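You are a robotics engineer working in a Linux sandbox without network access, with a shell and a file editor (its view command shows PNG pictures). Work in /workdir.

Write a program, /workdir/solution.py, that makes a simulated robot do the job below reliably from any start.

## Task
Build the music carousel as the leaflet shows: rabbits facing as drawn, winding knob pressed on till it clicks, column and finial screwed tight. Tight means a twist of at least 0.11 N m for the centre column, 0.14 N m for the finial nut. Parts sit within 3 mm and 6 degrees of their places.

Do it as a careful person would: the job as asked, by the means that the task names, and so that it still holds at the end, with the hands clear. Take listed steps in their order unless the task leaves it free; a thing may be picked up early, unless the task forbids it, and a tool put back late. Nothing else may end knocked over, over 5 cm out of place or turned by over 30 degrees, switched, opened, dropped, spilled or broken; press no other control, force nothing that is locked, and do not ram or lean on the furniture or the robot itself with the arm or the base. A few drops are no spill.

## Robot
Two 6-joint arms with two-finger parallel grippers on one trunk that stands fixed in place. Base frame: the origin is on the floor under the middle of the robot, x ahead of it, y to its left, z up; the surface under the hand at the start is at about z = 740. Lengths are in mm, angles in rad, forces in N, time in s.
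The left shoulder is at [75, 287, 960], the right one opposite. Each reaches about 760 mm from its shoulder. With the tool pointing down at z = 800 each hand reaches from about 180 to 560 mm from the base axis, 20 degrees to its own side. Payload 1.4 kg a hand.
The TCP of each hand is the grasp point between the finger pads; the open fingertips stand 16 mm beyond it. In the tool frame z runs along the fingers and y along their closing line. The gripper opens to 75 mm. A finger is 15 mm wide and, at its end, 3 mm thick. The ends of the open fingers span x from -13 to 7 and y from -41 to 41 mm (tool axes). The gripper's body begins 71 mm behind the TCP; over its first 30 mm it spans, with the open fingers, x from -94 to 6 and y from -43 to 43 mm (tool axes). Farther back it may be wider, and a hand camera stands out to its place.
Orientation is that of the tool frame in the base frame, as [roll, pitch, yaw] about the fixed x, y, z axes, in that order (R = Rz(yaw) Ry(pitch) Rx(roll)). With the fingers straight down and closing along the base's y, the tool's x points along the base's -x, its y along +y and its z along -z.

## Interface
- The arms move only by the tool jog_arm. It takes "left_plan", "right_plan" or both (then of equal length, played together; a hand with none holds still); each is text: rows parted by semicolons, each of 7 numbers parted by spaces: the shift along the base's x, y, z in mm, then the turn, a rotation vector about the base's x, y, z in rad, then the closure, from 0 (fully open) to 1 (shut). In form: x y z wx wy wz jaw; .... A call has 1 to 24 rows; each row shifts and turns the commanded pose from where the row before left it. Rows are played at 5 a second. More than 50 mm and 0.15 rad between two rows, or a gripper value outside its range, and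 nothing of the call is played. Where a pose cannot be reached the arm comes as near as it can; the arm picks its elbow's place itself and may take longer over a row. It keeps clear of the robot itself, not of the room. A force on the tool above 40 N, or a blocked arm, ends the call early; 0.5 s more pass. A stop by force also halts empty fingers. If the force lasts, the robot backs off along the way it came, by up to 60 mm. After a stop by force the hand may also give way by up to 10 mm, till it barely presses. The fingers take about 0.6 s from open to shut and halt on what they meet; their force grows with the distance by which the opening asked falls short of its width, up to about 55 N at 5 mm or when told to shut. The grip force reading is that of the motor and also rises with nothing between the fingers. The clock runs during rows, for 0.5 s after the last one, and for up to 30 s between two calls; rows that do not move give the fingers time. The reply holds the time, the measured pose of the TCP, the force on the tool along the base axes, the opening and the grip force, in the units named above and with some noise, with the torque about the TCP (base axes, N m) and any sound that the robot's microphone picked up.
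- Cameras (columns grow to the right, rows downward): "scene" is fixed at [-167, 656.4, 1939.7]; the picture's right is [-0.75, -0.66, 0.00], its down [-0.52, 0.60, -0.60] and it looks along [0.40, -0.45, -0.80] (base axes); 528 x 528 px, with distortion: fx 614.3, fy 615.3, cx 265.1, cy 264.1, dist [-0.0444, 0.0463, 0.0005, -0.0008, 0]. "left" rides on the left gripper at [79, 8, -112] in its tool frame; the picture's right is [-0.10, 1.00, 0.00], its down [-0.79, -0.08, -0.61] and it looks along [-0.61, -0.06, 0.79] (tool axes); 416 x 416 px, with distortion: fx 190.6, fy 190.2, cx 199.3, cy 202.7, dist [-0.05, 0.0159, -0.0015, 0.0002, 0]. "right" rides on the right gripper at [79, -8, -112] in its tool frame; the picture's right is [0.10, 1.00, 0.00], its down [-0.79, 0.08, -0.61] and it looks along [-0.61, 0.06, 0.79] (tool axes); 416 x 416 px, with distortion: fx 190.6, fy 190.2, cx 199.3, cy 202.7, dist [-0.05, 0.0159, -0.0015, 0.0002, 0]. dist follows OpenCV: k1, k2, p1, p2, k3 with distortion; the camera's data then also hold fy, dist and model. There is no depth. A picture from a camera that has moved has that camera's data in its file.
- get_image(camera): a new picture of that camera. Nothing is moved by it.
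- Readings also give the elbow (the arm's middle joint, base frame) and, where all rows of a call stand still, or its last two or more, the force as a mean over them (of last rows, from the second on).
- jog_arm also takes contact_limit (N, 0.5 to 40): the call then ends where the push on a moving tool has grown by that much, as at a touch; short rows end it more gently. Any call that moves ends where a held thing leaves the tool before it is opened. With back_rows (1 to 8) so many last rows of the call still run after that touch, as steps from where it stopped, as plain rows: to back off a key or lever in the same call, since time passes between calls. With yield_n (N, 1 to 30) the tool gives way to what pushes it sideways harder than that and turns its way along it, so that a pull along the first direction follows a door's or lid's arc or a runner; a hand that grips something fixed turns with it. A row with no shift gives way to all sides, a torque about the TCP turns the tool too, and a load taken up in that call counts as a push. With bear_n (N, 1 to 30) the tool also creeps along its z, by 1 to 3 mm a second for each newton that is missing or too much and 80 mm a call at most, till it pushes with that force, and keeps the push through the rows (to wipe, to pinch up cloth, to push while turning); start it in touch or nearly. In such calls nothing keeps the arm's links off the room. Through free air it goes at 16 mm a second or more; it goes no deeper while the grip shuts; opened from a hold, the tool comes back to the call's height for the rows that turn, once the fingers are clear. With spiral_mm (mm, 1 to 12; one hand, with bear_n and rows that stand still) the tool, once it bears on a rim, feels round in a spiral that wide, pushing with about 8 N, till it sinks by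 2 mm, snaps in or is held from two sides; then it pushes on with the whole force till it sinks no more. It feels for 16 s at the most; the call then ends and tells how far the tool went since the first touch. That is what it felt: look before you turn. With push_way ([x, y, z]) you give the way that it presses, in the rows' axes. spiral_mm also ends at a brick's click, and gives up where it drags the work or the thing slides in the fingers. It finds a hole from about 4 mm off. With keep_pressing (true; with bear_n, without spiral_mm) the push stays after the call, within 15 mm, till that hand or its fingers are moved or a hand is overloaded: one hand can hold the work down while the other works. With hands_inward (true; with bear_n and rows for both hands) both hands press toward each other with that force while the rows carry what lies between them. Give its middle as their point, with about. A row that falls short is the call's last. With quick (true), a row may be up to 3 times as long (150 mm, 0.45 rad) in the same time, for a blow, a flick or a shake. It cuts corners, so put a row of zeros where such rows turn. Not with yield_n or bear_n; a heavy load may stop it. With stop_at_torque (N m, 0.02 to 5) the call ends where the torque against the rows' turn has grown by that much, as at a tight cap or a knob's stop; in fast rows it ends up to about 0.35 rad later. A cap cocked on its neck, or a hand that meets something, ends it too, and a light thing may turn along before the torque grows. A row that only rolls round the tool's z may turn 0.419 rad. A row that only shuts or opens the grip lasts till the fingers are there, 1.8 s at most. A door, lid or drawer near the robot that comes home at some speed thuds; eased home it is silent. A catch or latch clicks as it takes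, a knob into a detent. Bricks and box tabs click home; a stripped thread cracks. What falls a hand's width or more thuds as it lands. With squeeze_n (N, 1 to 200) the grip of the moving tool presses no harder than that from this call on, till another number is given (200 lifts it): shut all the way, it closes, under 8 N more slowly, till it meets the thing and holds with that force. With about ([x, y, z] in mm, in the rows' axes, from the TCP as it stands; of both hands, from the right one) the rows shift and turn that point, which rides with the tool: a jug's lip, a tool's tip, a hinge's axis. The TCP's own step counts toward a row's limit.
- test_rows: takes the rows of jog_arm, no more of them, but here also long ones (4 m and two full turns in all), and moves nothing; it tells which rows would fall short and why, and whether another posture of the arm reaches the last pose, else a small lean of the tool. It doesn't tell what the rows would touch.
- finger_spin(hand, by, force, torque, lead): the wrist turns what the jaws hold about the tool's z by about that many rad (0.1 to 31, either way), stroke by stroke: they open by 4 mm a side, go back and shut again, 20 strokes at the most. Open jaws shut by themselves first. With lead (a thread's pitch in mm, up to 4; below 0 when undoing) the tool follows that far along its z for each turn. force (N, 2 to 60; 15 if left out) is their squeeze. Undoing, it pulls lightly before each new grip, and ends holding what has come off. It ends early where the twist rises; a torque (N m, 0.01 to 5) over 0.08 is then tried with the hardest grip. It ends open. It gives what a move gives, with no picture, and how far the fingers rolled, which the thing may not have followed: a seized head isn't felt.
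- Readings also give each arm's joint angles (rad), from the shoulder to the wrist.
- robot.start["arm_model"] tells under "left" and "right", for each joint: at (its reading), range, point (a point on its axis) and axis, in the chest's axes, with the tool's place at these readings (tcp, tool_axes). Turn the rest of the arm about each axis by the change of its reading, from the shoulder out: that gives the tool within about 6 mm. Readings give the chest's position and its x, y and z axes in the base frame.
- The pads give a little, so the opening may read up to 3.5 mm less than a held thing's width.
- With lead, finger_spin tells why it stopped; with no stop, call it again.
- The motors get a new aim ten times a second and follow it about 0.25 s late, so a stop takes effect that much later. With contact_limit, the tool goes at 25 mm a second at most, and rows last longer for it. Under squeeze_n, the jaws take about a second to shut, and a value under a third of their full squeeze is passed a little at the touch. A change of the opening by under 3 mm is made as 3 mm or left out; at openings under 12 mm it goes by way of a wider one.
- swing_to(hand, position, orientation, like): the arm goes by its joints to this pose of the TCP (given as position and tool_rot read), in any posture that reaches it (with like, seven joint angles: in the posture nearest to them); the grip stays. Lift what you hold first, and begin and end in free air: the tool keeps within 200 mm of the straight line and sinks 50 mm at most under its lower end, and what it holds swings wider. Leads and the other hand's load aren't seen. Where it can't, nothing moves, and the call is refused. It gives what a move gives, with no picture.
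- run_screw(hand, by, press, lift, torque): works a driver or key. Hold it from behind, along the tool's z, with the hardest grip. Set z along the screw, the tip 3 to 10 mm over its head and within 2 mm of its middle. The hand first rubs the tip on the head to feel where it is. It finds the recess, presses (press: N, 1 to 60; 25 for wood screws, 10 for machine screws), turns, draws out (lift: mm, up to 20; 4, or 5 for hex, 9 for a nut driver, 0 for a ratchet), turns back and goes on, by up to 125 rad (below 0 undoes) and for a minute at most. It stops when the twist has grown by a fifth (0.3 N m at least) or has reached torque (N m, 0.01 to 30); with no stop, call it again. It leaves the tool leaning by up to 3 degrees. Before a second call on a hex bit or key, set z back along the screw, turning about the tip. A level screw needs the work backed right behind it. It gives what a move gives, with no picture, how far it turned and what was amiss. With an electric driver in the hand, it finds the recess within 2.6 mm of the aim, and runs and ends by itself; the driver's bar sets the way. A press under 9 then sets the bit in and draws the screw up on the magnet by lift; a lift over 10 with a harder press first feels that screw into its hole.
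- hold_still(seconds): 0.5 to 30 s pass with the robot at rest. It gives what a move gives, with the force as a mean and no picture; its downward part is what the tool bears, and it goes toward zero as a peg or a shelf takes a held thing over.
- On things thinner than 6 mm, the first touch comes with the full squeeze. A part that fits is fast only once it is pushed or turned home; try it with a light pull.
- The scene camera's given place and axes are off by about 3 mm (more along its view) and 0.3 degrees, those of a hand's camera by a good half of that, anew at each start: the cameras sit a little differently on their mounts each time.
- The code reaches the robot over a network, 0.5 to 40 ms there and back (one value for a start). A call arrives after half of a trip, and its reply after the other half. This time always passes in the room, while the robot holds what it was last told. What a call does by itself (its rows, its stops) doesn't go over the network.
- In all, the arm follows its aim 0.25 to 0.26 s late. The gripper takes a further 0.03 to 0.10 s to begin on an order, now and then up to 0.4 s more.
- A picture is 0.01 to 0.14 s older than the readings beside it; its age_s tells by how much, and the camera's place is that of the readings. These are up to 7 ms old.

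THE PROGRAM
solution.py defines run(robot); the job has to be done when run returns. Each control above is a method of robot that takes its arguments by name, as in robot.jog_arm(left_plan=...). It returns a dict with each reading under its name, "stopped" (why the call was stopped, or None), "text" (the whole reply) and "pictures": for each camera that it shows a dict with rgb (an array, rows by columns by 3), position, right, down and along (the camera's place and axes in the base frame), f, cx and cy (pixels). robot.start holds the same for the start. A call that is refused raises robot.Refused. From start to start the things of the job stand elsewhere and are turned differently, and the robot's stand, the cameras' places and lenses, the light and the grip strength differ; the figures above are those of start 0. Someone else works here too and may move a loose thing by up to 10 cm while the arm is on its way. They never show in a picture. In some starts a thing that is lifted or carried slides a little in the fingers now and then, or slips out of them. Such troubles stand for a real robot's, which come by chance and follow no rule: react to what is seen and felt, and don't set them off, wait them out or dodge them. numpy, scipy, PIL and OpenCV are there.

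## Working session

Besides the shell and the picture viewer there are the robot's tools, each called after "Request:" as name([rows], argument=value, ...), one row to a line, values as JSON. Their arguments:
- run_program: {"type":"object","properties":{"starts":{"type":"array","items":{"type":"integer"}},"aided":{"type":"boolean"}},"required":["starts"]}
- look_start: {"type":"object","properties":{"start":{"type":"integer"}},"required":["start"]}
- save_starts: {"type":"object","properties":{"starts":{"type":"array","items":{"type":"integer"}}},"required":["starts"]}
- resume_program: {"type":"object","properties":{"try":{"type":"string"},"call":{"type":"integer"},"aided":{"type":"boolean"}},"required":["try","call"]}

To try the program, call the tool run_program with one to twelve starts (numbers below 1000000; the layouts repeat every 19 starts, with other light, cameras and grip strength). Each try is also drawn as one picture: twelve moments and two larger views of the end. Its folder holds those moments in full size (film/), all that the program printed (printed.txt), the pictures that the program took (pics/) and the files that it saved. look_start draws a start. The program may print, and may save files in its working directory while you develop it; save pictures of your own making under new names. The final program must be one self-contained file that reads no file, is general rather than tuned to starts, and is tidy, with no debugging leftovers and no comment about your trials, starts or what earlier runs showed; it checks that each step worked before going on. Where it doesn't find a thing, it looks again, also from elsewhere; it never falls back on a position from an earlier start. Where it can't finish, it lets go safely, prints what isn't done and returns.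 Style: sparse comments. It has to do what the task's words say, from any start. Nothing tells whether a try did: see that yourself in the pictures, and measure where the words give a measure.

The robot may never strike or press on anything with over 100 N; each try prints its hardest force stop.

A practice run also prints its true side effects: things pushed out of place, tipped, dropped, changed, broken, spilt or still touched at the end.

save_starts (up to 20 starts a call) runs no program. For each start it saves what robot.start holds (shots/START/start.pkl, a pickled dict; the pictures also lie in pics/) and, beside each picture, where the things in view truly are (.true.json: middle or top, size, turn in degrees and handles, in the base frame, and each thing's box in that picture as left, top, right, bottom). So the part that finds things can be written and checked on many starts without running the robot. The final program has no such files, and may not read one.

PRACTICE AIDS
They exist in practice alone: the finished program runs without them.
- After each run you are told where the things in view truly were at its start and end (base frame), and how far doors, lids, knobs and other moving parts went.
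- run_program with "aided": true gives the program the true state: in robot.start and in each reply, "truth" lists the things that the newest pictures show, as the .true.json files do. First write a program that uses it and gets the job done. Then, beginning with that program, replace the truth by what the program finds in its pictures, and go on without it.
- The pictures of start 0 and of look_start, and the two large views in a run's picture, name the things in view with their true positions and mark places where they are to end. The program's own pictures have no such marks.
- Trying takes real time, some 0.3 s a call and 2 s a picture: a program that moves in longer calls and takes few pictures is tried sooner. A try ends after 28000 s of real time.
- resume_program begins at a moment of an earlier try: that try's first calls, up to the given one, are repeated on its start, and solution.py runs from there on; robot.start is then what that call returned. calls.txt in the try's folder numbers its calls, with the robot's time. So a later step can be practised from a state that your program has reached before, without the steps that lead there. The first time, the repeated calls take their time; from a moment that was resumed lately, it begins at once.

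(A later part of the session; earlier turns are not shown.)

Request:
run_program(starts=[131,132,133,134,135,136,137,143,144,145,146,149])

```text
start 131: the program ran to its end; ended at 1223 s after 760 calls; force stops 0; side effects: none; picture: runs/033_start131/film.png
truly, at the start (base frame, mm): music box case middle [546.0, 37.0, 785.0], turned -97.0 degrees; clockwork movement middle [371.0, 242.0, 773.0], turned -96.0 degrees; small gear middle [385.0, 316.0, 752.0], turned -96.0 degrees; large gear middle [399.0, 400.0, 752.0], turned -96.0 degrees; carousel deck middle [554.0, 388.0, 756.0], turned -96.0 degrees; carousel turntable middle [591.0, -205.0, 754.0], turned -89.0 degrees; little tree middle [496.0, 233.0, 769.0], turned -96.0 degrees; little tree middle [566.0, 225.0, 769.0], turned -96.0 degrees; wooden rabbit middle [471.0, -177.0, 768.0], turned -89.0 degrees; brass pole middle [406.0, -179.0, 779.0], turned -89.0 degrees; wooden rabbit middle [472.0, -242.0, 768.0], turned -89.0 degrees; brass pole middle [407.0, -234.0, 779.0], turned -89.0 degrees; wooden rabbit middle [473.0, -307.0, 768.0], turned -89.0 degrees; brass pole middle [408.0, -289.0, 779.0], turned -89.0 degrees; wooden rabbit middle [474.0, -372.0, 768.0], turned -89.0 degrees; brass pole middle [409.0, -344.0, 779.0], turned -89.0 degrees
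truly, at the end (base frame, mm): music box case middle [344.0, -8.0, 785.0], turned -91.0 degrees; carousel deck middle [344.0, -8.0, 789.0], turned -91.0 degrees; carousel turntable middle [344.0, -28.0, 809.0], turned -89.0 degrees; little tree middle [364.0, 65.0, 813.0], turned -122.0 degrees; little tree middle [400.0, 42.0, 813.0], turned -121.0 degrees; wooden rabbit middle [307.0, -29.0, 829.0], turned -89.0 degrees; striped canopy middle [344.0, -28.0, 887.0], turned -93.0 degrees; winding knob middle [318.0, 51.0, 801.0], turned 178.0 degrees; centre column middle [344.0, -28.0, 867.0], turned -32.0 degrees; finial nut middle [344.0, -28.0, 918.0], turned -77.0 degrees; right carousel tray middle [518.0, -292.0, 748.0], turned -89.0 degrees

start 132: the program ran to its end; ended at 1272 s after 782 calls; force stops 0; side effects: none; picture: runs/033_start132/film.png
truly, at the start (base frame, mm): music box case middle [530.0, 14.0, 785.0], turned -90.0 degrees; clockwork movement middle [377.0, 243.0, 773.0], turned -96.0 degrees; small gear middle [390.0, 317.0, 752.0], turned -96.0 degrees; large gear middle [404.0, 401.0, 752.0], turned -96.0 degrees; carousel deck middle [559.0, 389.0, 756.0], turned -96.0 degrees; carousel turntable middle [589.0, -213.0, 754.0], turned -89.0 degrees; little tree middle [502.0, 234.0, 769.0], turned -96.0 degrees; little tree middle [571.0, 227.0, 769.0], turned -96.0 degrees; wooden rabbit middle [469.0, -186.0, 768.0], turned -89.0 degrees; brass pole middle [404.0, -187.0, 779.0], turned -89.0 degrees; wooden rabbit middle [470.0, -251.0, 768.0], turned -89.0 degrees; brass pole middle [405.0, -242.0, 779.0], turned -89.0 degrees; wooden rabbit middle [472.0, -316.0, 768.0], turned -89.0 degrees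; brass pole middle [406.0, -297.0, 779.0], turned -89.0 degrees; wooden rabbit middle [473.0, -381.0, 768.0], turned -89.0 degrees; brass pole middle [407.0, -352.0, 779.0], turned -89.0 degrees
truly, at the end (base frame, mm): music box case middle [354.0, -3.0, 785.0], turned -84.0 degrees; carousel deck middle [354.0, -2.0, 789.0], turned -84.0 degrees; carousel turntable middle [356.0, -22.0, 809.0], turned -84.0 degrees; little tree middle [363.0, 73.0, 813.0], turned -114.0 degrees; little tree middle [403.0, 55.0, 813.0], turned -113.0 degrees; wooden rabbit middle [321.0, -26.0, 829.0], turned -84.0 degrees; brass pole middle [394.0, -53.0, 840.0], turned -73.0 degrees; wooden rabbit middle [359.0, -58.0, 829.0], turned 6.0 degrees; brass pole middle [387.0, 16.0, 840.0], turned -70.0 degrees; wooden rabbit middle [392.0, -19.0, 829.0], turned 96.0 degrees; brass pole middle [318.0, 8.0, 840.0], turned -40.0 degrees; wooden rabbit middle [353.0, 13.0, 829.0], turned -174.0 degrees; brass pole middle [325.0, -60.0, 840.0], turned -98.0 degrees; striped canopy middle [356.0, -22.0, 887.0], turned -87.0 degrees; winding knob middle [319.0, 52.0, 801.0], turned -175.0 degrees; centre column middle [356.0, -22.0, 867.0], turned -22.0 degrees

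start 133: the program ran to its end; ended at 2057 s after 1077 calls; force stops 0; side effects: mc deck is still touched; picture: runs/033_start133/film.png
truly, at the start (base frame, mm): music box case middle [549.0, 12.0, 785.0], turned -64.0 degrees; clockwork movement middle [373.0, 220.0, 773.0], turned -82.0 degrees; small gear middle [368.0, 295.0, 752.0], turned -82.0 degrees; large gear middle [361.0, 380.0, 752.0], turned -82.0 degrees; carousel deck middle [514.0, 406.0, 756.0], turned -82.0 degrees; carousel turntable middle [595.0, -226.0, 754.0], turned -91.0 degrees; little tree middle [496.0, 242.0, 769.0], turned -82.0 degrees; little tree middle [565.0, 251.0, 769.0], turned -82.0 degrees; wooden rabbit middle [476.0, -194.0, 768.0], turned -91.0 degrees; brass pole middle [411.0, -193.0, 779.0], turned -91.0 degrees; wooden rabbit middle [475.0, -259.0, 768.0], turned -91.0 degrees; brass pole middle [410.0, -248.0, 779.0], turned -91.0 degrees; wooden rabbit middle [474.0, -324.0, 768.0], turned -91.0 degrees; brass pole middle [409.0, -303.0, 779.0], turned -91.0 degrees; wooden rabbit middle [473.0, -389.0, 768.0], turned -91.0 degrees; brass pole middle [409.0, -358.0, 779.0], turned -91.0 degrees
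truly, at the end (base frame, mm): music box case middle [357.0, -7.0, 785.0], turned -60.0 degrees; carousel deck middle [354.0, -4.0, 858.0], turned -61.0 degrees; carousel turntable middle [595.0, -226.0, 754.0], turned -91.0 degrees; little tree middle [496.0, 242.0, 769.0], turned -82.0 degrees; little tree middle [567.0, 248.0, 770.0], turned -83.0 degrees; wooden rabbit middle [476.0, -194.0, 768.0], turned -91.0 degrees; brass pole middle [411.0, -193.0, 779.0], turned -91.0 degrees; wooden rabbit middle [475.0, -259.0, 768.0], turned -91.0 degrees; brass pole middle [410.0, -248.0, 779.0], turned -91.0 degrees; wooden rabbit middle [474.0, -324.0, 768.0], turned -91.0 degrees; brass pole middle [409.0, -303.0, 779.0], turned -91.0 degrees; wooden rabbit middle [473.0, -389.0, 768.0], turned -91.0 degrees; brass pole middle [409.0, -358.0, 779.0], turned -91.0 degrees; striped canopy middle [593.0, -371.0, 762.0], turned -91.0 degrees; winding knob middle [345.0, 459.0, 754.0], turned -82.0 degrees; centre column middle [408.0, -430.0, 793.0], turned -91.0 degrees
<run_path>.Trouble: the deck doesn't go in

start 134: the program ran to its end; ended at 1216 s after 748 calls; force stops 0; side effects: none; picture: runs/033_start134/film.png
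truly, at the start (base frame, mm): music box case middle [525.0, 95.0, 785.0], turned -83.0 degrees; clockwork movement middle [399.0, 280.0, 773.0], turned -89.0 degrees; small gear middle [402.0, 355.0, 752.0], turned -89.0 degrees; large gear middle [405.0, 440.0, 752.0], turned -89.0 degrees; carousel deck middle [560.0, 449.0, 756.0], turned -89.0 degrees; carousel turntable middle [590.0, -180.0, 754.0], turned -90.0 degrees; little tree middle [524.0, 288.0, 769.0], turned -89.0 degrees; little tree middle [594.0, 290.0, 769.0], turned -89.0 degrees; wooden rabbit middle [470.0, -150.0, 768.0], turned -90.0 degrees; brass pole middle [405.0, -150.0, 779.0], turned -90.0 degrees; wooden rabbit middle [470.0, -215.0, 768.0], turned -90.0 degrees; brass pole middle [405.0, -205.0, 779.0], turned -90.0 degrees; wooden rabbit middle [470.0, -280.0, 768.0], turned -90.0 degrees; brass pole middle [405.0, -260.0, 779.0], turned -90.0 degrees; wooden rabbit middle [470.0, -345.0, 768.0], turned -90.0 degrees; brass pole middle [405.0, -315.0, 779.0], turned -90.0 degrees
truly, at the end (base frame, mm): music box case middle [356.0, 0.0, 785.0], turned -77.0 degrees; carousel deck middle [356.0, -1.0, 789.0], turned -77.0 degrees; carousel turntable middle [360.0, -20.0, 809.0], turned -78.0 degrees; little tree middle [357.0, 75.0, 813.0], turned -138.0 degrees; little tree middle [397.0, 62.0, 813.0], turned -137.0 degrees; wooden rabbit middle [325.0, -28.0, 829.0], turned -78.0 degrees; wooden rabbit middle [367.0, -55.0, 829.0], turned 12.0 degrees; brass pole middle [333.0, -61.0, 840.0], turned -92.0 degrees; striped canopy middle [360.0, -20.0, 887.0], turned -80.0 degrees; winding knob middle [316.0, 50.0, 801.0], turned -169.0 degrees; centre column middle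 [360.0, -20.0, 867.0], turned -48.0 degrees; finial nut middle [360.0, -20.0, 918.0], turned -109.0 degrees; right carousel tray middle [515.0, -265.0, 748.0], turned -90.0 degrees

start 135: the program ran to its end; ended at 1304 s after 791 calls; force stops 0; side effects: none; picture: runs/033_start135/film.png
truly, at the start (base frame, mm): music box case middle [530.0, 33.0, 785.0], turned -91.0 degrees; clockwork movement middle [356.0, 254.0, 773.0], turned -103.0 degrees; small gear middle [378.0, 326.0, 752.0], turned -103.0 degrees; large gear middle [402.0, 408.0, 752.0], turned -103.0 degrees; carousel deck middle [554.0, 378.0, 756.0], turned -103.0 degrees; carousel turntable middle [596.0, -237.0, 754.0], turned -92.0 degrees; little tree middle [479.0, 231.0, 769.0], turned -103.0 degrees; little tree middle [547.0, 215.0, 769.0], turned -103.0 degrees; wooden rabbit middle [477.0, -203.0, 768.0], turned -92.0 degrees; brass pole middle [412.0, -201.0, 779.0], turned -92.0 degrees; wooden rabbit middle [475.0, -268.0, 768.0], turned -92.0 degrees; brass pole middle [410.0, -256.0, 779.0], turned -92.0 degrees; wooden rabbit middle [473.0, -333.0, 768.0], turned -92.0 degrees; brass pole middle [409.0, -311.0, 779.0], turned -92.0 degrees; wooden rabbit middle [471.0, -398.0, 768.0], turned -92.0 degrees; brass pole middle [407.0, -366.0, 779.0], turned -92.0 degrees
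truly, at the end (base frame, mm): music box case middle [359.0, -8.0, 785.0], turned -85.0 degrees; carousel deck middle [358.0, -8.0, 789.0], turned -85.0 degrees; carousel turntable middle [361.0, -28.0, 809.0], turned -84.0 degrees; little tree middle [370.0, 67.0, 813.0], turned -143.0 degrees; little tree middle [408.0, 48.0, 813.0], turned -143.0 degrees; wooden rabbit middle [326.0, -31.0, 829.0], turned -84.0 degrees; brass pole middle [399.0, -59.0, 840.0], turned -73.0 degrees; wooden rabbit middle [364.0, -64.0, 829.0], turned 6.0 degrees; brass pole middle [392.0, 10.0, 840.0], turned -73.0 degrees; wooden rabbit middle [397.0, -25.0, 829.0], turned 96.0 degrees; brass pole middle [323.0, 3.0, 840.0], turned -41.0 degrees; wooden rabbit middle [358.0, 8.0, 829.0], turned -175.0 degrees; brass pole middle [330.0, -66.0, 840.0], turned -97.0 degrees; striped canopy middle [360.0, -28.0, 887.0], turned -88.0 degrees; winding knob middle [326.0, 46.0, 801.0], turned -174.0 degrees; centre column middle [361.0, -28.0, 867.0], turned -19.0 degrees

start 136: the program ran to its end; ended at 2546 s after 1403 calls; force stops 0; side effects: mc deck is still touched; picture: runs/033_start136/film.png
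truly, at the start (base frame, mm): music box case middle [525.0, 40.0, 785.0], turned -94.0 degrees; clockwork movement middle [381.0, 210.0, 773.0], turned -83.0 degrees; small gear middle [377.0, 285.0, 752.0], turned -83.0 degrees; large gear middle [372.0, 370.0, 752.0], turned -83.0 degrees; carousel deck middle [525.0, 393.0, 756.0], turned -83.0 degrees; carousel turntable middle [590.0, -230.0, 754.0], turned -90.0 degrees; little tree middle [505.0, 230.0, 769.0], turned -83.0 degrees; little tree middle [574.0, 238.0, 769.0], turned -83.0 degrees; wooden rabbit middle [470.0, -200.0, 768.0], turned -90.0 degrees; brass pole middle [405.0, -200.0, 779.0], turned -90.0 degrees; wooden rabbit middle [470.0, -265.0, 768.0], turned -90.0 degrees; brass pole middle [405.0, -255.0, 779.0], turned -90.0 degrees; wooden rabbit middle [470.0, -330.0, 768.0], turned -90.0 degrees; brass pole middle [405.0, -310.0, 779.0], turned -90.0 degrees; wooden rabbit middle [470.0, -395.0, 768.0], turned -90.0 degrees; brass pole middle [405.0, -365.0, 779.0], turned -90.0 degrees
truly, at the end (base frame, mm): music box case middle [350.0, -5.0, 785.0], turned -86.0 degrees; clockwork movement middle [317.0, 51.0, 777.0], turned -86.0 degrees; carousel deck middle [343.0, -5.0, 855.0], turned -86.0 degrees; carousel turntable middle [590.0, -230.0, 754.0], turned -90.0 degrees; little tree middle [574.0, 238.0, 769.0], turned -83.0 degrees; wooden rabbit middle [470.0, -200.0, 768.0], turned -90.0 degrees; brass pole middle [405.0, -200.0, 779.0], turned -90.0 degrees; wooden rabbit middle [470.0, -265.0, 768.0], turned -90.0 degrees; brass pole middle [405.0, -255.0, 779.0], turned -90.0 degrees; wooden rabbit middle [470.0, -330.0, 768.0], turned -90.0 degrees; brass pole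 middle [405.0, -310.0, 779.0], turned -90.0 degrees; wooden rabbit middle [470.0, -395.0, 768.0], turned -90.0 degrees; brass pole middle [405.0, -365.0, 779.0], turned -90.0 degrees; striped canopy middle [590.0, -375.0, 762.0], turned -90.0 degrees; centre column middle [405.0, -437.0, 793.0], turned -90.0 degrees; finial nut middle [500.0, -445.0, 758.0], turned -90.0 degrees
<run_path>.Trouble: the deck doesn't go in

start 137: the program ran to its end; ended at 1183 s after 710 calls; force stops 0; side effects: none; picture: runs/033_start137/film.png
truly, at the start (base frame, mm): music box case middle [552.0, 11.0, 785.0], turned -93.0 degrees; clockwork movement middle [384.0, 208.0, 773.0], turned -97.0 degrees; small gear middle [397.0, 281.0, 752.0], turned -97.0 degrees; large gear middle [413.0, 365.0, 752.0], turned -97.0 degrees; carousel deck middle [567.0, 352.0, 756.0], turned -97.0 degrees; carousel turntable middle [587.0, -229.0, 754.0], turned -88.0 degrees; little tree middle [508.0, 198.0, 769.0], turned -97.0 degrees; little tree middle [578.0, 189.0, 769.0], turned -97.0 degrees; wooden rabbit middle [466.0, -204.0, 768.0], turned -88.0 degrees; brass pole middle [401.0, -207.0, 779.0], turned -88.0 degrees; wooden rabbit middle [468.0, -269.0, 768.0], turned -88.0 degrees; brass pole middle [403.0, -262.0, 779.0], turned -88.0 degrees; wooden rabbit middle [471.0, -334.0, 768.0], turned -88.0 degrees; brass pole middle [405.0, -317.0, 779.0], turned -88.0 degrees; wooden rabbit middle [474.0, -399.0, 768.0], turned -88.0 degrees; brass pole middle [408.0, -372.0, 779.0], turned -88.0 degrees
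truly, at the end (base frame, mm): music box case middle [348.0, -9.0, 785.0], turned -87.0 degrees; carousel deck middle [348.0, -9.0, 789.0], turned -87.0 degrees; carousel turntable middle [349.0, -29.0, 809.0], turned -86.0 degrees; little tree middle [361.0, 66.0, 813.0], turned -117.0 degrees; little tree middle [400.0, 46.0, 813.0], turned -117.0 degrees; wooden rabbit middle [351.0, -65.0, 829.0], turned 4.0 degrees; brass pole middle [312.0, 3.0, 840.0], turned -41.0 degrees; brass pole middle [317.0, -66.0, 840.0], turned -101.0 degrees; striped canopy middle [349.0, -29.0, 887.0], turned -91.0 degrees; winding knob middle [316.0, 48.0, 801.0], turned -147.0 degrees; centre column middle [349.0, -29.0, 867.0], turned -27.0 degrees; finial nut middle [349.0, -29.0, 918.0], turned -33.0 degrees; right carousel tray middle [515.0, -317.0, 748.0], turned -87.0 degrees

start 143: the program ran to its end; ended at 1281 s after 786 calls; force stops 0; side effects: none; picture: runs/033_start143/film.png
truly, at the start (base frame, mm): music box case middle [525.0, 5.0, 785.0], turned -90.0 degrees; clockwork movement middle [353.0, 224.0, 773.0], turned -104.0 degrees; small gear middle [375.0, 295.0, 752.0], turned -104.0 degrees; large gear middle [400.0, 377.0, 752.0], turned -104.0 degrees; carousel deck middle [552.0, 345.0, 756.0], turned -104.0 degrees; carousel turntable middle [582.0, -222.0, 754.0], turned -90.0 degrees; little tree middle [475.0, 199.0, 769.0], turned -104.0 degrees; little tree middle [543.0, 182.0, 769.0], turned -104.0 degrees; wooden rabbit middle [462.0, -191.0, 768.0], turned -90.0 degrees; brass pole middle [397.0, -191.0, 779.0], turned -90.0 degrees; wooden rabbit middle [462.0, -256.0, 768.0], turned -90.0 degrees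; brass pole middle [397.0, -246.0, 779.0], turned -90.0 degrees; wooden rabbit middle [461.0, -321.0, 768.0], turned -90.0 degrees; brass pole middle [396.0, -301.0, 779.0], turned -90.0 degrees; wooden rabbit middle [461.0, -386.0, 768.0], turned -90.0 degrees; brass pole middle [396.0, -356.0, 779.0], turned -90.0 degrees
truly, at the end (base frame, mm): music box case middle [356.0, -15.0, 785.0], turned -81.0 degrees; carousel deck middle [356.0, -16.0, 789.0], turned -81.0 degrees; carousel turntable middle [359.0, -35.0, 809.0], turned -83.0 degrees; little tree middle [362.0, 60.0, 813.0], turned -139.0 degrees; little tree middle [402.0, 44.0, 813.0], turned -139.0 degrees; brass pole middle [388.0, 4.0, 840.0], turned -72.0 degrees; brass pole middle [320.0, -6.0, 840.0], turned -38.0 degrees; wooden rabbit middle [354.0, 0.0, 829.0], turned -172.0 degrees; striped canopy middle [359.0, -35.0, 887.0], turned -82.0 degrees; winding knob middle [319.0, 38.0, 801.0], turned -171.0 degrees; centre column middle [359.0, -35.0, 867.0], turned -21.0 degrees; finial nut middle [359.0, -35.0, 918.0], turned -16.0 degrees; left carousel tray middle [482.0, 311.0, 747.0], turned -104.0 degrees; right carousel tray middle [507.0, -307.0, 748.0], turned -90.0 degrees

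start 144: the program ran to its end; ended at 1369 s after 856 calls; force stops 0; side effects: none; picture: runs/033_start144/film.png
truly, at the start (base frame, mm): music box case middle [529.0, 20.0, 785.0], turned -87.0 degrees; clockwork movement middle [377.0, 226.0, 773.0], turned -99.0 degrees; small gear middle [394.0, 300.0, 752.0], turned -99.0 degrees; large gear middle [411.0, 383.0, 752.0], turned -99.0 degrees; carousel deck middle [565.0, 364.0, 756.0], turned -99.0 degrees; carousel turntable middle [589.0, -236.0, 754.0], turned -93.0 degrees; little tree middle [502.0, 212.0, 769.0], turned -99.0 degrees; little tree middle [571.0, 202.0, 769.0], turned -99.0 degrees; wooden rabbit middle [471.0, -199.0, 768.0], turned -93.0 degrees; brass pole middle [406.0, -196.0, 779.0], turned -93.0 degrees; wooden rabbit middle [467.0, -264.0, 768.0], turned -93.0 degrees; brass pole middle [403.0, -251.0, 779.0], turned -93.0 degrees; wooden rabbit middle [464.0, -329.0, 768.0], turned -93.0 degrees; brass pole middle [400.0, -306.0, 779.0], turned -93.0 degrees; wooden rabbit middle [461.0, -394.0, 768.0], turned -93.0 degrees; brass pole middle [397.0, -361.0, 779.0], turned -93.0 degrees
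truly, at the end (base frame, mm): music box case middle [341.0, -16.0, 785.0], turned -81.0 degrees; carousel deck middle [341.0, -16.0, 789.0], turned -81.0 degrees; carousel turntable middle [344.0, -36.0, 809.0], turned -83.0 degrees; little tree middle [347.0, 59.0, 813.0], turned -111.0 degrees; little tree middle [387.0, 43.0, 813.0], turned -141.0 degrees; brass pole middle [375.0, 2.0, 840.0], turned -38.0 degrees; brass pole middle [306.0, -6.0, 840.0], turned -40.0 degrees; wooden rabbit middle [340.0, 0.0, 829.0], turned -174.0 degrees; brass pole middle [314.0, -74.0, 840.0], turned -97.0 degrees; striped canopy middle [344.0, -35.0, 887.0], turned -90.0 degrees; winding knob middle [305.0, 37.0, 801.0], turned -120.0 degrees; centre column middle [344.0, -36.0, 867.0], turned -22.0 degrees; finial nut middle [344.0, -36.0, 918.0], turned -2.0 degrees; right carousel tray middle [510.0, -317.0, 748.0], turned -93.0 degrees

start 145: the program ran to its end; ended at 264 s after 201 calls; force stops 0; side effects: none; picture: runs/033_start145/film.png
truly, at the start (base frame, mm): music box case middle [466.0, -312.0, 785.0], turned -110.0 degrees; clockwork movement middle [338.0, -95.0, 773.0], turned -90.0 degrees; small gear middle [343.0, -20.0, 752.0], turned -90.0 degrees; large gear middle [348.0, 65.0, 752.0], turned -90.0 degrees; carousel deck middle [503.0, 70.0, 756.0], turned -90.0 degrees; carousel turntable middle [545.0, -570.0, 754.0], turned -90.0 degrees; little tree middle [463.0, -90.0, 769.0], turned -90.0 degrees; little tree middle [533.0, -90.0, 769.0], turned -90.0 degrees; wooden rabbit middle [425.0, -540.0, 768.0], turned -90.0 degrees; brass pole middle [360.0, -540.0, 779.0], turned -90.0 degrees; wooden rabbit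 middle [425.0, -605.0, 768.0], turned -90.0 degrees; brass pole middle [360.0, -595.0, 779.0], turned -90.0 degrees; wooden rabbit middle [425.0, -670.0, 768.0], turned -90.0 degrees; brass pole middle [360.0, -650.0, 779.0], turned -90.0 degrees; wooden rabbit middle [425.0, -735.0, 768.0], turned -90.0 degrees; brass pole middle [360.0, -705.0, 779.0], turned -90.0 degrees
truly, at the end (base frame, mm): music box case middle [450.0, -320.0, 785.0], turned -110.0 degrees; clockwork movement middle [444.0, -256.0, 777.0], turned -111.0 degrees; carousel deck middle [450.0, -320.0, 789.0], turned -110.0 degrees; carousel turntable middle [545.0, -570.0, 754.0], turned -90.0 degrees; little tree middle [493.0, -257.0, 813.0], turned -111.0 degrees; little tree middle [519.0, -291.0, 813.0], turned -110.0 degrees; wooden rabbit middle [425.0, -540.0, 768.0], turned -90.0 degrees; brass pole middle [360.0, -540.0, 779.0], turned -90.0 degrees; wooden rabbit middle [425.0, -605.0, 768.0], turned -90.0 degrees; brass pole middle [360.0, -595.0, 779.0], turned -90.0 degrees; wooden rabbit middle [425.0, -670.0, 768.0], turned -90.0 degrees; brass pole middle [360.0, -650.0, 779.0], turned -90.0 degrees; wooden rabbit middle [425.0, -735.0, 768.0], turned -90.0 degrees; brass pole middle [360.0, -705.0, 779.0], turned -90.0 degrees; striped canopy middle [545.0, -715.0, 762.0], turned -90.0 degrees; winding knob middle [344.0, 147.0, 754.0], turned -92.0 degrees
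<run_path>.Trouble: the left arm was stopped: out of reach

start 146: the program ran to its end; ended at 1230 s after 775 calls; force stops 0; side effects: none; picture: runs/033_start146/film.png
truly, at the start (base frame, mm): music box case middle [433.0, -323.0, 785.0], turned -103.0 degrees; clockwork movement middle [329.0, -98.0, 773.0], turned -94.0 degrees; small gear middle [339.0, -23.0, 752.0], turned -94.0 degrees; large gear middle [350.0, 61.0, 752.0], turned -94.0 degrees; carousel deck middle [505.0, 56.0, 756.0], turned -94.0 degrees; carousel turntable middle [536.0, -565.0, 754.0], turned -89.0 degrees; little tree middle [454.0, -101.0, 769.0], turned -94.0 degrees; little tree middle [524.0, -106.0, 769.0], turned -94.0 degrees; wooden rabbit middle [415.0, -537.0, 768.0], turned -89.0 degrees; brass pole middle [350.0, -538.0, 779.0], turned -89.0 degrees; wooden rabbit middle [417.0, -602.0, 768.0], turned -89.0 degrees; brass pole middle [351.0, -593.0, 779.0], turned -89.0 degrees; wooden rabbit middle [418.0, -667.0, 768.0], turned -89.0 degrees; brass pole middle [352.0, -648.0, 779.0], turned -89.0 degrees; wooden rabbit middle [419.0, -732.0, 768.0], turned -89.0 degrees; brass pole middle [354.0, -703.0, 779.0], turned -89.0 degrees
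truly, at the end (base frame, mm): music box case middle [433.0, -323.0, 785.0], turned -103.0 degrees; clockwork movement middle [419.0, -260.0, 776.0], turned -103.0 degrees; small gear middle [423.0, -292.0, 773.0], turned -103.0 degrees; large gear middle [429.0, -342.0, 773.0], turned -104.0 degrees; carousel deck middle [434.0, -323.0, 789.0], turned -103.0 degrees; carousel turntable middle [429.0, -342.0, 809.0], turned -104.0 degrees; little tree middle [468.0, -255.0, 813.0], turned -134.0 degrees; little tree middle [499.0, -286.0, 813.0], turned -101.0 degrees; wooden rabbit middle [395.0, -333.0, 829.0], turned -104.0 degrees; brass pole middle [454.0, -384.0, 840.0], turned -55.0 degrees; wooden rabbit middle [421.0, -377.0, 829.0], turned -14.0 degrees; brass pole middle [387.0, -367.0, 840.0], turned -58.0 degrees; striped canopy middle [429.0, -342.0, 887.0], turned -115.0 degrees; winding knob middle [419.0, -260.0, 801.0], turned -43.0 degrees; finial nut middle [429.0, -342.0, 918.0], turned -68.0 degrees; daisy t-shirt middle [532.0, 287.0, 784.0], its own corners (two of the hem, then the upper outer ends) [[540.0, 193.0, 743.0], [514.0, 297.0, 742.0], [661.0, 206.0, 752.0], [473.0, 218.0, 741.0]], the middle of its top edge [564.0, 397.0, 745.0], 12% lying open

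start 149: the program ran to its end; ended at 1228 s after 793 calls; force stops 0; side effects: none; picture: runs/033_start149/film.png
truly, at the start (base frame, mm): music box case middle [456.0, -311.0, 785.0], turned -102.0 degrees; clockwork movement middle [335.0, -123.0, 773.0], turned -90.0 degrees; small gear middle [340.0, -48.0, 752.0], turned -90.0 degrees; large gear middle [344.0, 37.0, 752.0], turned -90.0 degrees; carousel deck middle [499.0, 43.0, 756.0], turned -90.0 degrees; carousel turntable middle [545.0, -554.0, 754.0], turned -90.0 degrees; little tree middle [460.0, -117.0, 769.0], turned -90.0 degrees; little tree middle [530.0, -117.0, 769.0], turned -90.0 degrees; wooden rabbit middle [425.0, -523.0, 768.0], turned -90.0 degrees; brass pole middle [360.0, -523.0, 779.0], turned -90.0 degrees; wooden rabbit middle [424.0, -588.0, 768.0], turned -90.0 degrees; brass pole middle [359.0, -578.0, 779.0], turned -90.0 degrees; wooden rabbit middle [424.0, -653.0, 768.0], turned -90.0 degrees; brass pole middle [359.0, -633.0, 779.0], turned -90.0 degrees; wooden rabbit middle [423.0, -718.0, 768.0], turned -90.0 degrees; brass pole middle [359.0, -688.0, 779.0], turned -90.0 degrees
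truly, at the end (base frame, mm): music box case middle [456.0, -311.0, 785.0], turned -102.0 degrees; clockwork movement middle [440.0, -249.0, 776.0], turned -102.0 degrees; small gear middle [445.0, -280.0, 773.0], turned -102.0 degrees; large gear middle [452.0, -331.0, 773.0], turned -102.0 degrees; carousel deck middle [456.0, -311.0, 789.0], turned -102.0 degrees; carousel turntable middle [452.0, -331.0, 809.0], turned -100.0 degrees; little tree middle [488.0, -243.0, 813.0], turned -102.0 degrees; little tree middle [520.0, -272.0, 813.0], turned -101.0 degrees; wooden rabbit middle [417.0, -324.0, 829.0], turned -100.0 degrees; brass pole middle [480.0, -371.0, 840.0], turned -53.0 degrees; wooden rabbit middle [445.0, -366.0, 829.0], turned -10.0 degrees; brass pole middle [412.0, -359.0, 840.0], turned -55.0 degrees; striped canopy middle [451.0, -331.0, 887.0], turned -107.0 degrees; winding knob middle [440.0, -249.0, 801.0], turned -42.0 degrees; finial nut middle [452.0, -331.0, 918.0], turned -47.0 degrees; daisy t-shirt middle [532.0, 287.0, 784.0], its own corners (two of the hem, then the upper outer ends) [[540.0, 193.0, 743.0], [514.0, 297.0, 742.0], [661.0, 206.0, 752.0], [473.0, 218.0, 741.0]], the middle of its top edge [564.0, 397.0, 745.0], 12% lying open
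```

```bash
cd /workdir; for s in 131 132 133 134 135 136 137 143 144 145 146 149; do echo "== $s $(grep -c TROUBLE runs/033_start$s/log.txt) deck downs: $(awk '/step 4 /{f=1} /step 5 /{f=0} f' runs/033_start$s/log.txt | grep -c '] down')  $(grep TROUBLE runs/033_start$s/log.txt | cut -d' ' -f4- | sort | uniq -c | tr '\n' ';' | cut -c1-200)"; done; awk '/step 4 /{f=1} f' runs/033_start133/log.txt | grep -v settle | head -50 | cut -c1-170
```

```text
== 131 0 deck downs: 1  
== 132 0 deck downs: 1  
== 133 8 deck downs: 53        6 the deck doesn't go in;      1 the deck has slipped out;      1 the deck isn't between the fingers;
== 134 0 deck downs: 1  
== 135 2 deck downs: 1        1 the canopy has slipped out;      1 the column has slipped out;
== 136 8 deck downs: 71        8 the deck doesn't go in;
== 137 0 deck downs: 1  
== 143 1 deck downs: 1        1 the finial isn't between the fingers;
== 144 2 deck downs: 2        1 the canopy has slipped out;      1 the knob isn't where it was;
== 145 8 deck downs: 1        1 the knob has slipped out;      7 the left arm was stopped: out of reach;
== 146 0 deck downs: 1  
== 149 0 deck downs: 1  
[102 165s] ==== step 4 mount deck real 242
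[102 165s] way deck 0.66 left [7.  0.2 0.9 1.3 0.9 0.1 0.8] [ 7.  -0.8  0.8  1.4  0.9 -0.1 -0.5]
[104 171s] seen deck 0.85 386.79 0.39
[107 174s] align [1.12 1.   1.43]
[109 176s] align [1.23 0.77 1.8 ]
[111 177s] align [0.56 0.28 1.78]
[113 179s] grip 23.7 25.7 [-0.7  -0.35 -0.27  0.09 -0.09 -0.5 ] 0.9
[114 182s] >> jog_arm stopped in row 5 (left hand): the held thing left the tool; the commanded pose is now the measured one ['stopped in row 5 (left hand): the held thin
[114 182s] TROUBLE the deck has slipped out
[119 192s] check case 227.6 104.64
[119 192s] check base tray 291.32 288.0
[119 192s] check top tray 717.1 647.4
[121 196s] guesses [(array([505., 410., 759.]), 0), (array([509., 410., 753.]), 0), (array([509., 410., 753.]), 0)]
[127 217s]   guess [505. 409. 759.] 0 -82 14470.94 15779.08 [1.66 1.66 1.67] [0.92 0.93 0.91]
[127 217s]   guess [506. 409. 756.] 2 -83 14329.28 15422.78 [1.67 1.66 1.66] [0.78 0.77 0.86]
[127 217s]   guess [506. 410. 756.] 2 98 12553.47 13063.85 [1.45 1.36 1.44] [0.61 0.52 0.6 ]
[127 217s] sighted deck (array([505.03, 409.18, 758.76]), np.float64(0.16086632925283104))
[127 217s] way deck 0.67 left [6.9 0.2 0.9 1.3 0.8 0.1 0.8] [ 6.9 -0.8  0.8  1.4  0.9 -0.1 -0.5]
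[129 249s] seen deck 0.88 409.8 0.36
[134 254s] align [0.45 1.   1.17]
[136 256s] grip 23.7 25.7 [ 0.94 -0.1   0.19 -0.15  0.11  0.13] 0.89
[138 258s] held 0.88 454.87 [ 0.97 -0.06  0.25 -0.02  0.25  0.09] 23.7
[142 268s] held 0.88 450.13 [ 0.91 -0.07  0.32 -0.03  0.18  0.08] 23.7
[146 272s] align [ 0.21  0.51 -0.42]
[147 276s] entered [-0.89 -0.72 46.43] level 50
[148 279s] jiggled [-0.02 -0.38 46.03]
[150 282s] down [ 1.05 -0.94 44.36] 0.56 (array([ -0.04,   0.16, -61.22]), 0.0)
[158 295s] align [ 0.03  0.75 -0.16]
[159 299s] entered [-0.65 -0.58 46.14] level 50
[160 302s] jiggled [ 1.05 -0.42 45.93]
[162 305s] down [ 1.73 -1.31 46.27] 0.88 (array([ -0.03,   0.16, -61.14]), 0.0)
[171 319s] align [-0.17 -1.13  1.1 ]
[174 322s] align [-0.8  -0.09 -0.24]
[175 325s] entered [ 1.93 -0.21 46.14] level 50
[176 329s] jiggled [ 0.79 -1.93 46.11]
[178 332s] down [ 2.88 -1.43 46.35] 0.88 (array([ -0.03,   0.17, -61.11]), 0.0)
[185 343s] align [ 0.01 -0.49 -0.71]
[186 347s] entered [-0.94 -0.26 45.92] level 50
[188 350s] down [-0.48 -0.91 46.49] 0.89 (array([ -0.03,   0.18, -61.01]), 0.0)
[196 363s] align [0.39 0.11 0.77]
[197 366s] entered [ 1.39  0.43 47.9 ] level 50
[198 370s] jiggled [ 0.43 -1.36 48.47]
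[199 370s] down [ 1.92 -0.67 48.07] 0.69 (array([ -0.03,   0.19, -60.98]), 0.0)
[208 382s] align [ 0.69  1.45 -1.14]
[212 386s] align [-0.39 -0.76  0.12]
[213 390s] entered [-0.41 -0.47 46.14] level 50
[214 393s] jiggled [ 0.76 -0.96 46.55]
[215 393s] down [ 1.32 -0.75 47.05] 0.87 (array([ -0.03,   0.21, -61.  ]), 0.0)
[224 406s] align [-1.14  1.43 -0.84]
[226 408s] align [-0.04 -0.47  1.15]
```

```bash
cd /workdir && awk '/step 7 /{f=1} f' runs/033_start145/log.txt | grep -v settle | head -14 | cut -c1-260;  awk '/step 4 /{f=1} f' runs/033_start136/log.txt | grep -v settle | head -32 | cut -c1-170
```

```text
[176 233s] ==== step 7 mount knob real 346
[176 233s] way knob 2.64 right [-7.   1.1  1.2  0.9  1.1  0.1 -1.7] [-7.2  0.1  0.9  1.3  1.1 -0.   0.2]
[179 244s] seen knob 0.78 57.84 0.8
[184 249s] align [1.16 0.93 2.8 ]
[186 250s] align [-0.68 -0.88 -1.92]
[188 252s] grip 22.1 22.2 [-0.88  0.51  2.66 -0.27  0.23 -0.03] 0.81
[189 254s] >> jog_arm stopped in row 5 (right hand): the held thing left the tool; the commanded pose is now the measured one ['stopped in row 5 (right hand): the held thing left the tool; the commanded pose is now the measured one']
[189 254s] TROUBLE the knob has slipped out
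[192 260s] >> jog_arm None ['left hand out of reach, approached as far as the arm can: row 7 (row 7: the arm would meet the other arm; short by 6.0 mm and 0.017 rad)']
[192 260s] TROUBLE the left arm was stopped: out of reach
[193 260s] >> jog_arm None ['left hand out of reach, approached as far as the arm can: row 1 (row 1: the arm would meet the other arm; short by 7.0 mm and 0.035 rad)']
[193 260s] TROUBLE the left arm was stopped: out of reach
[194 261s] >> jog_arm None ['left hand out of reach, approached as far as the arm can: row 1 (row 1: the arm would meet the other arm; short by 8.0 mm and 0.035 rad)']
[194 261s] TROUBLE the left arm was stopped: out of reach
[97 151s] ==== step 4 mount deck real 213
[97 151s] way deck 0.5 left [7.  0.1 1.1 1.  0.9 0.1 0.5] [ 7.  -0.8  0.8  1.3  0.9 -0.  -0.4]
[99 157s] seen deck 0.93 472.43 0.33
[103 161s] align [ 1.16 -0.34  1.62]
[105 163s] grip 25.0 25.7 [-0.09 -0.26 -0.46 -0.02 -0.19 -0.16] 0.94
[107 165s] held 0.91 520.3 [-0.04 -0.18 -0.32  0.06 -0.11 -0.17] 25.0
[109 171s] poor top tray 462.69 37.73
[109 171s]   moved top tray 37.73 418.67 486.98 [-10.44  -6.54   0.01  -0.02   0.     0.05]
[111 176s] poor top tray 469.71 99.14
[111 176s]   moved top tray 99.14 362.45 450.48 [ 7.57  2.45  0.01 -0.    0.   -0.3 ]
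[111 176s] held 0.86 526.35 [-0.05 -0.24 -0.26  0.05 -0.18 -0.22] 25.0
[114 180s] align [-0.04  0.02  1.98]
[115 184s] entered [ 1.08 -0.12 47.9 ] level 50
[116 187s] jiggled [ 1.73 -1.01 48.09]
[117 187s] down [ 3.15 -0.06 48.26] 0.9 (array([ -0.1 ,  -0.06, -86.57]), 0.0)
[126 201s] align [ 0.99 -0.02  2.93]
[130 205s] align [ 0.13 -1.16  1.1 ]
[132 207s] align [-0.46 -0.76 -0.41]
[133 210s] entered [ 0.51 -0.52 48.1 ] level 50
[134 214s] jiggled [ 0.83 -1.09 47.96]
[135 214s] down [ 2.04 -0.17 47.8 ] 0.9 (array([ -0.08,  -0.09, -86.46]), 0.95)
[144 228s] align [ 0.63 -0.09  2.11]
[146 230s] align [ 0.44 -0.16  1.29]
[147 234s] entered [ 1.81 -1.   48.14] level 50
[148 237s] jiggled [ 0.69 -1.17 48.37]
[149 237s] down [ 1.92  0.27 47.89] 0.9 (array([ -0.07,  -0.09, -86.41]), 0.92)
[158 251s] align [ 1.13 -0.84  1.99]
[162 256s] align [ 0.23 -2.35  1.97]
[166 259s] align [-0.35  0.76  0.05]
[167 263s] entered [-0.78 -0.56 47.52] level 50
[168 266s] jiggled [ 0.88 -2.14 47.99]
[169 266s] down [ 1.23 -1.07 47.74] 0.88 (array([ -0.06,  -0.1 , -86.44]), 0.58)
```

```bash
cd /workdir && python dev/show.py 033_start133 1.25 3 0 138 140 142 146 150 152 && cp v/a.png v/b.png && python dev/show.py 033_start136 1.25 3 0 107 109 111 114 117 120
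```

```text
[138, 140, 142, 146, 150]
[107, 109, 111, 114, 117, 120]
```

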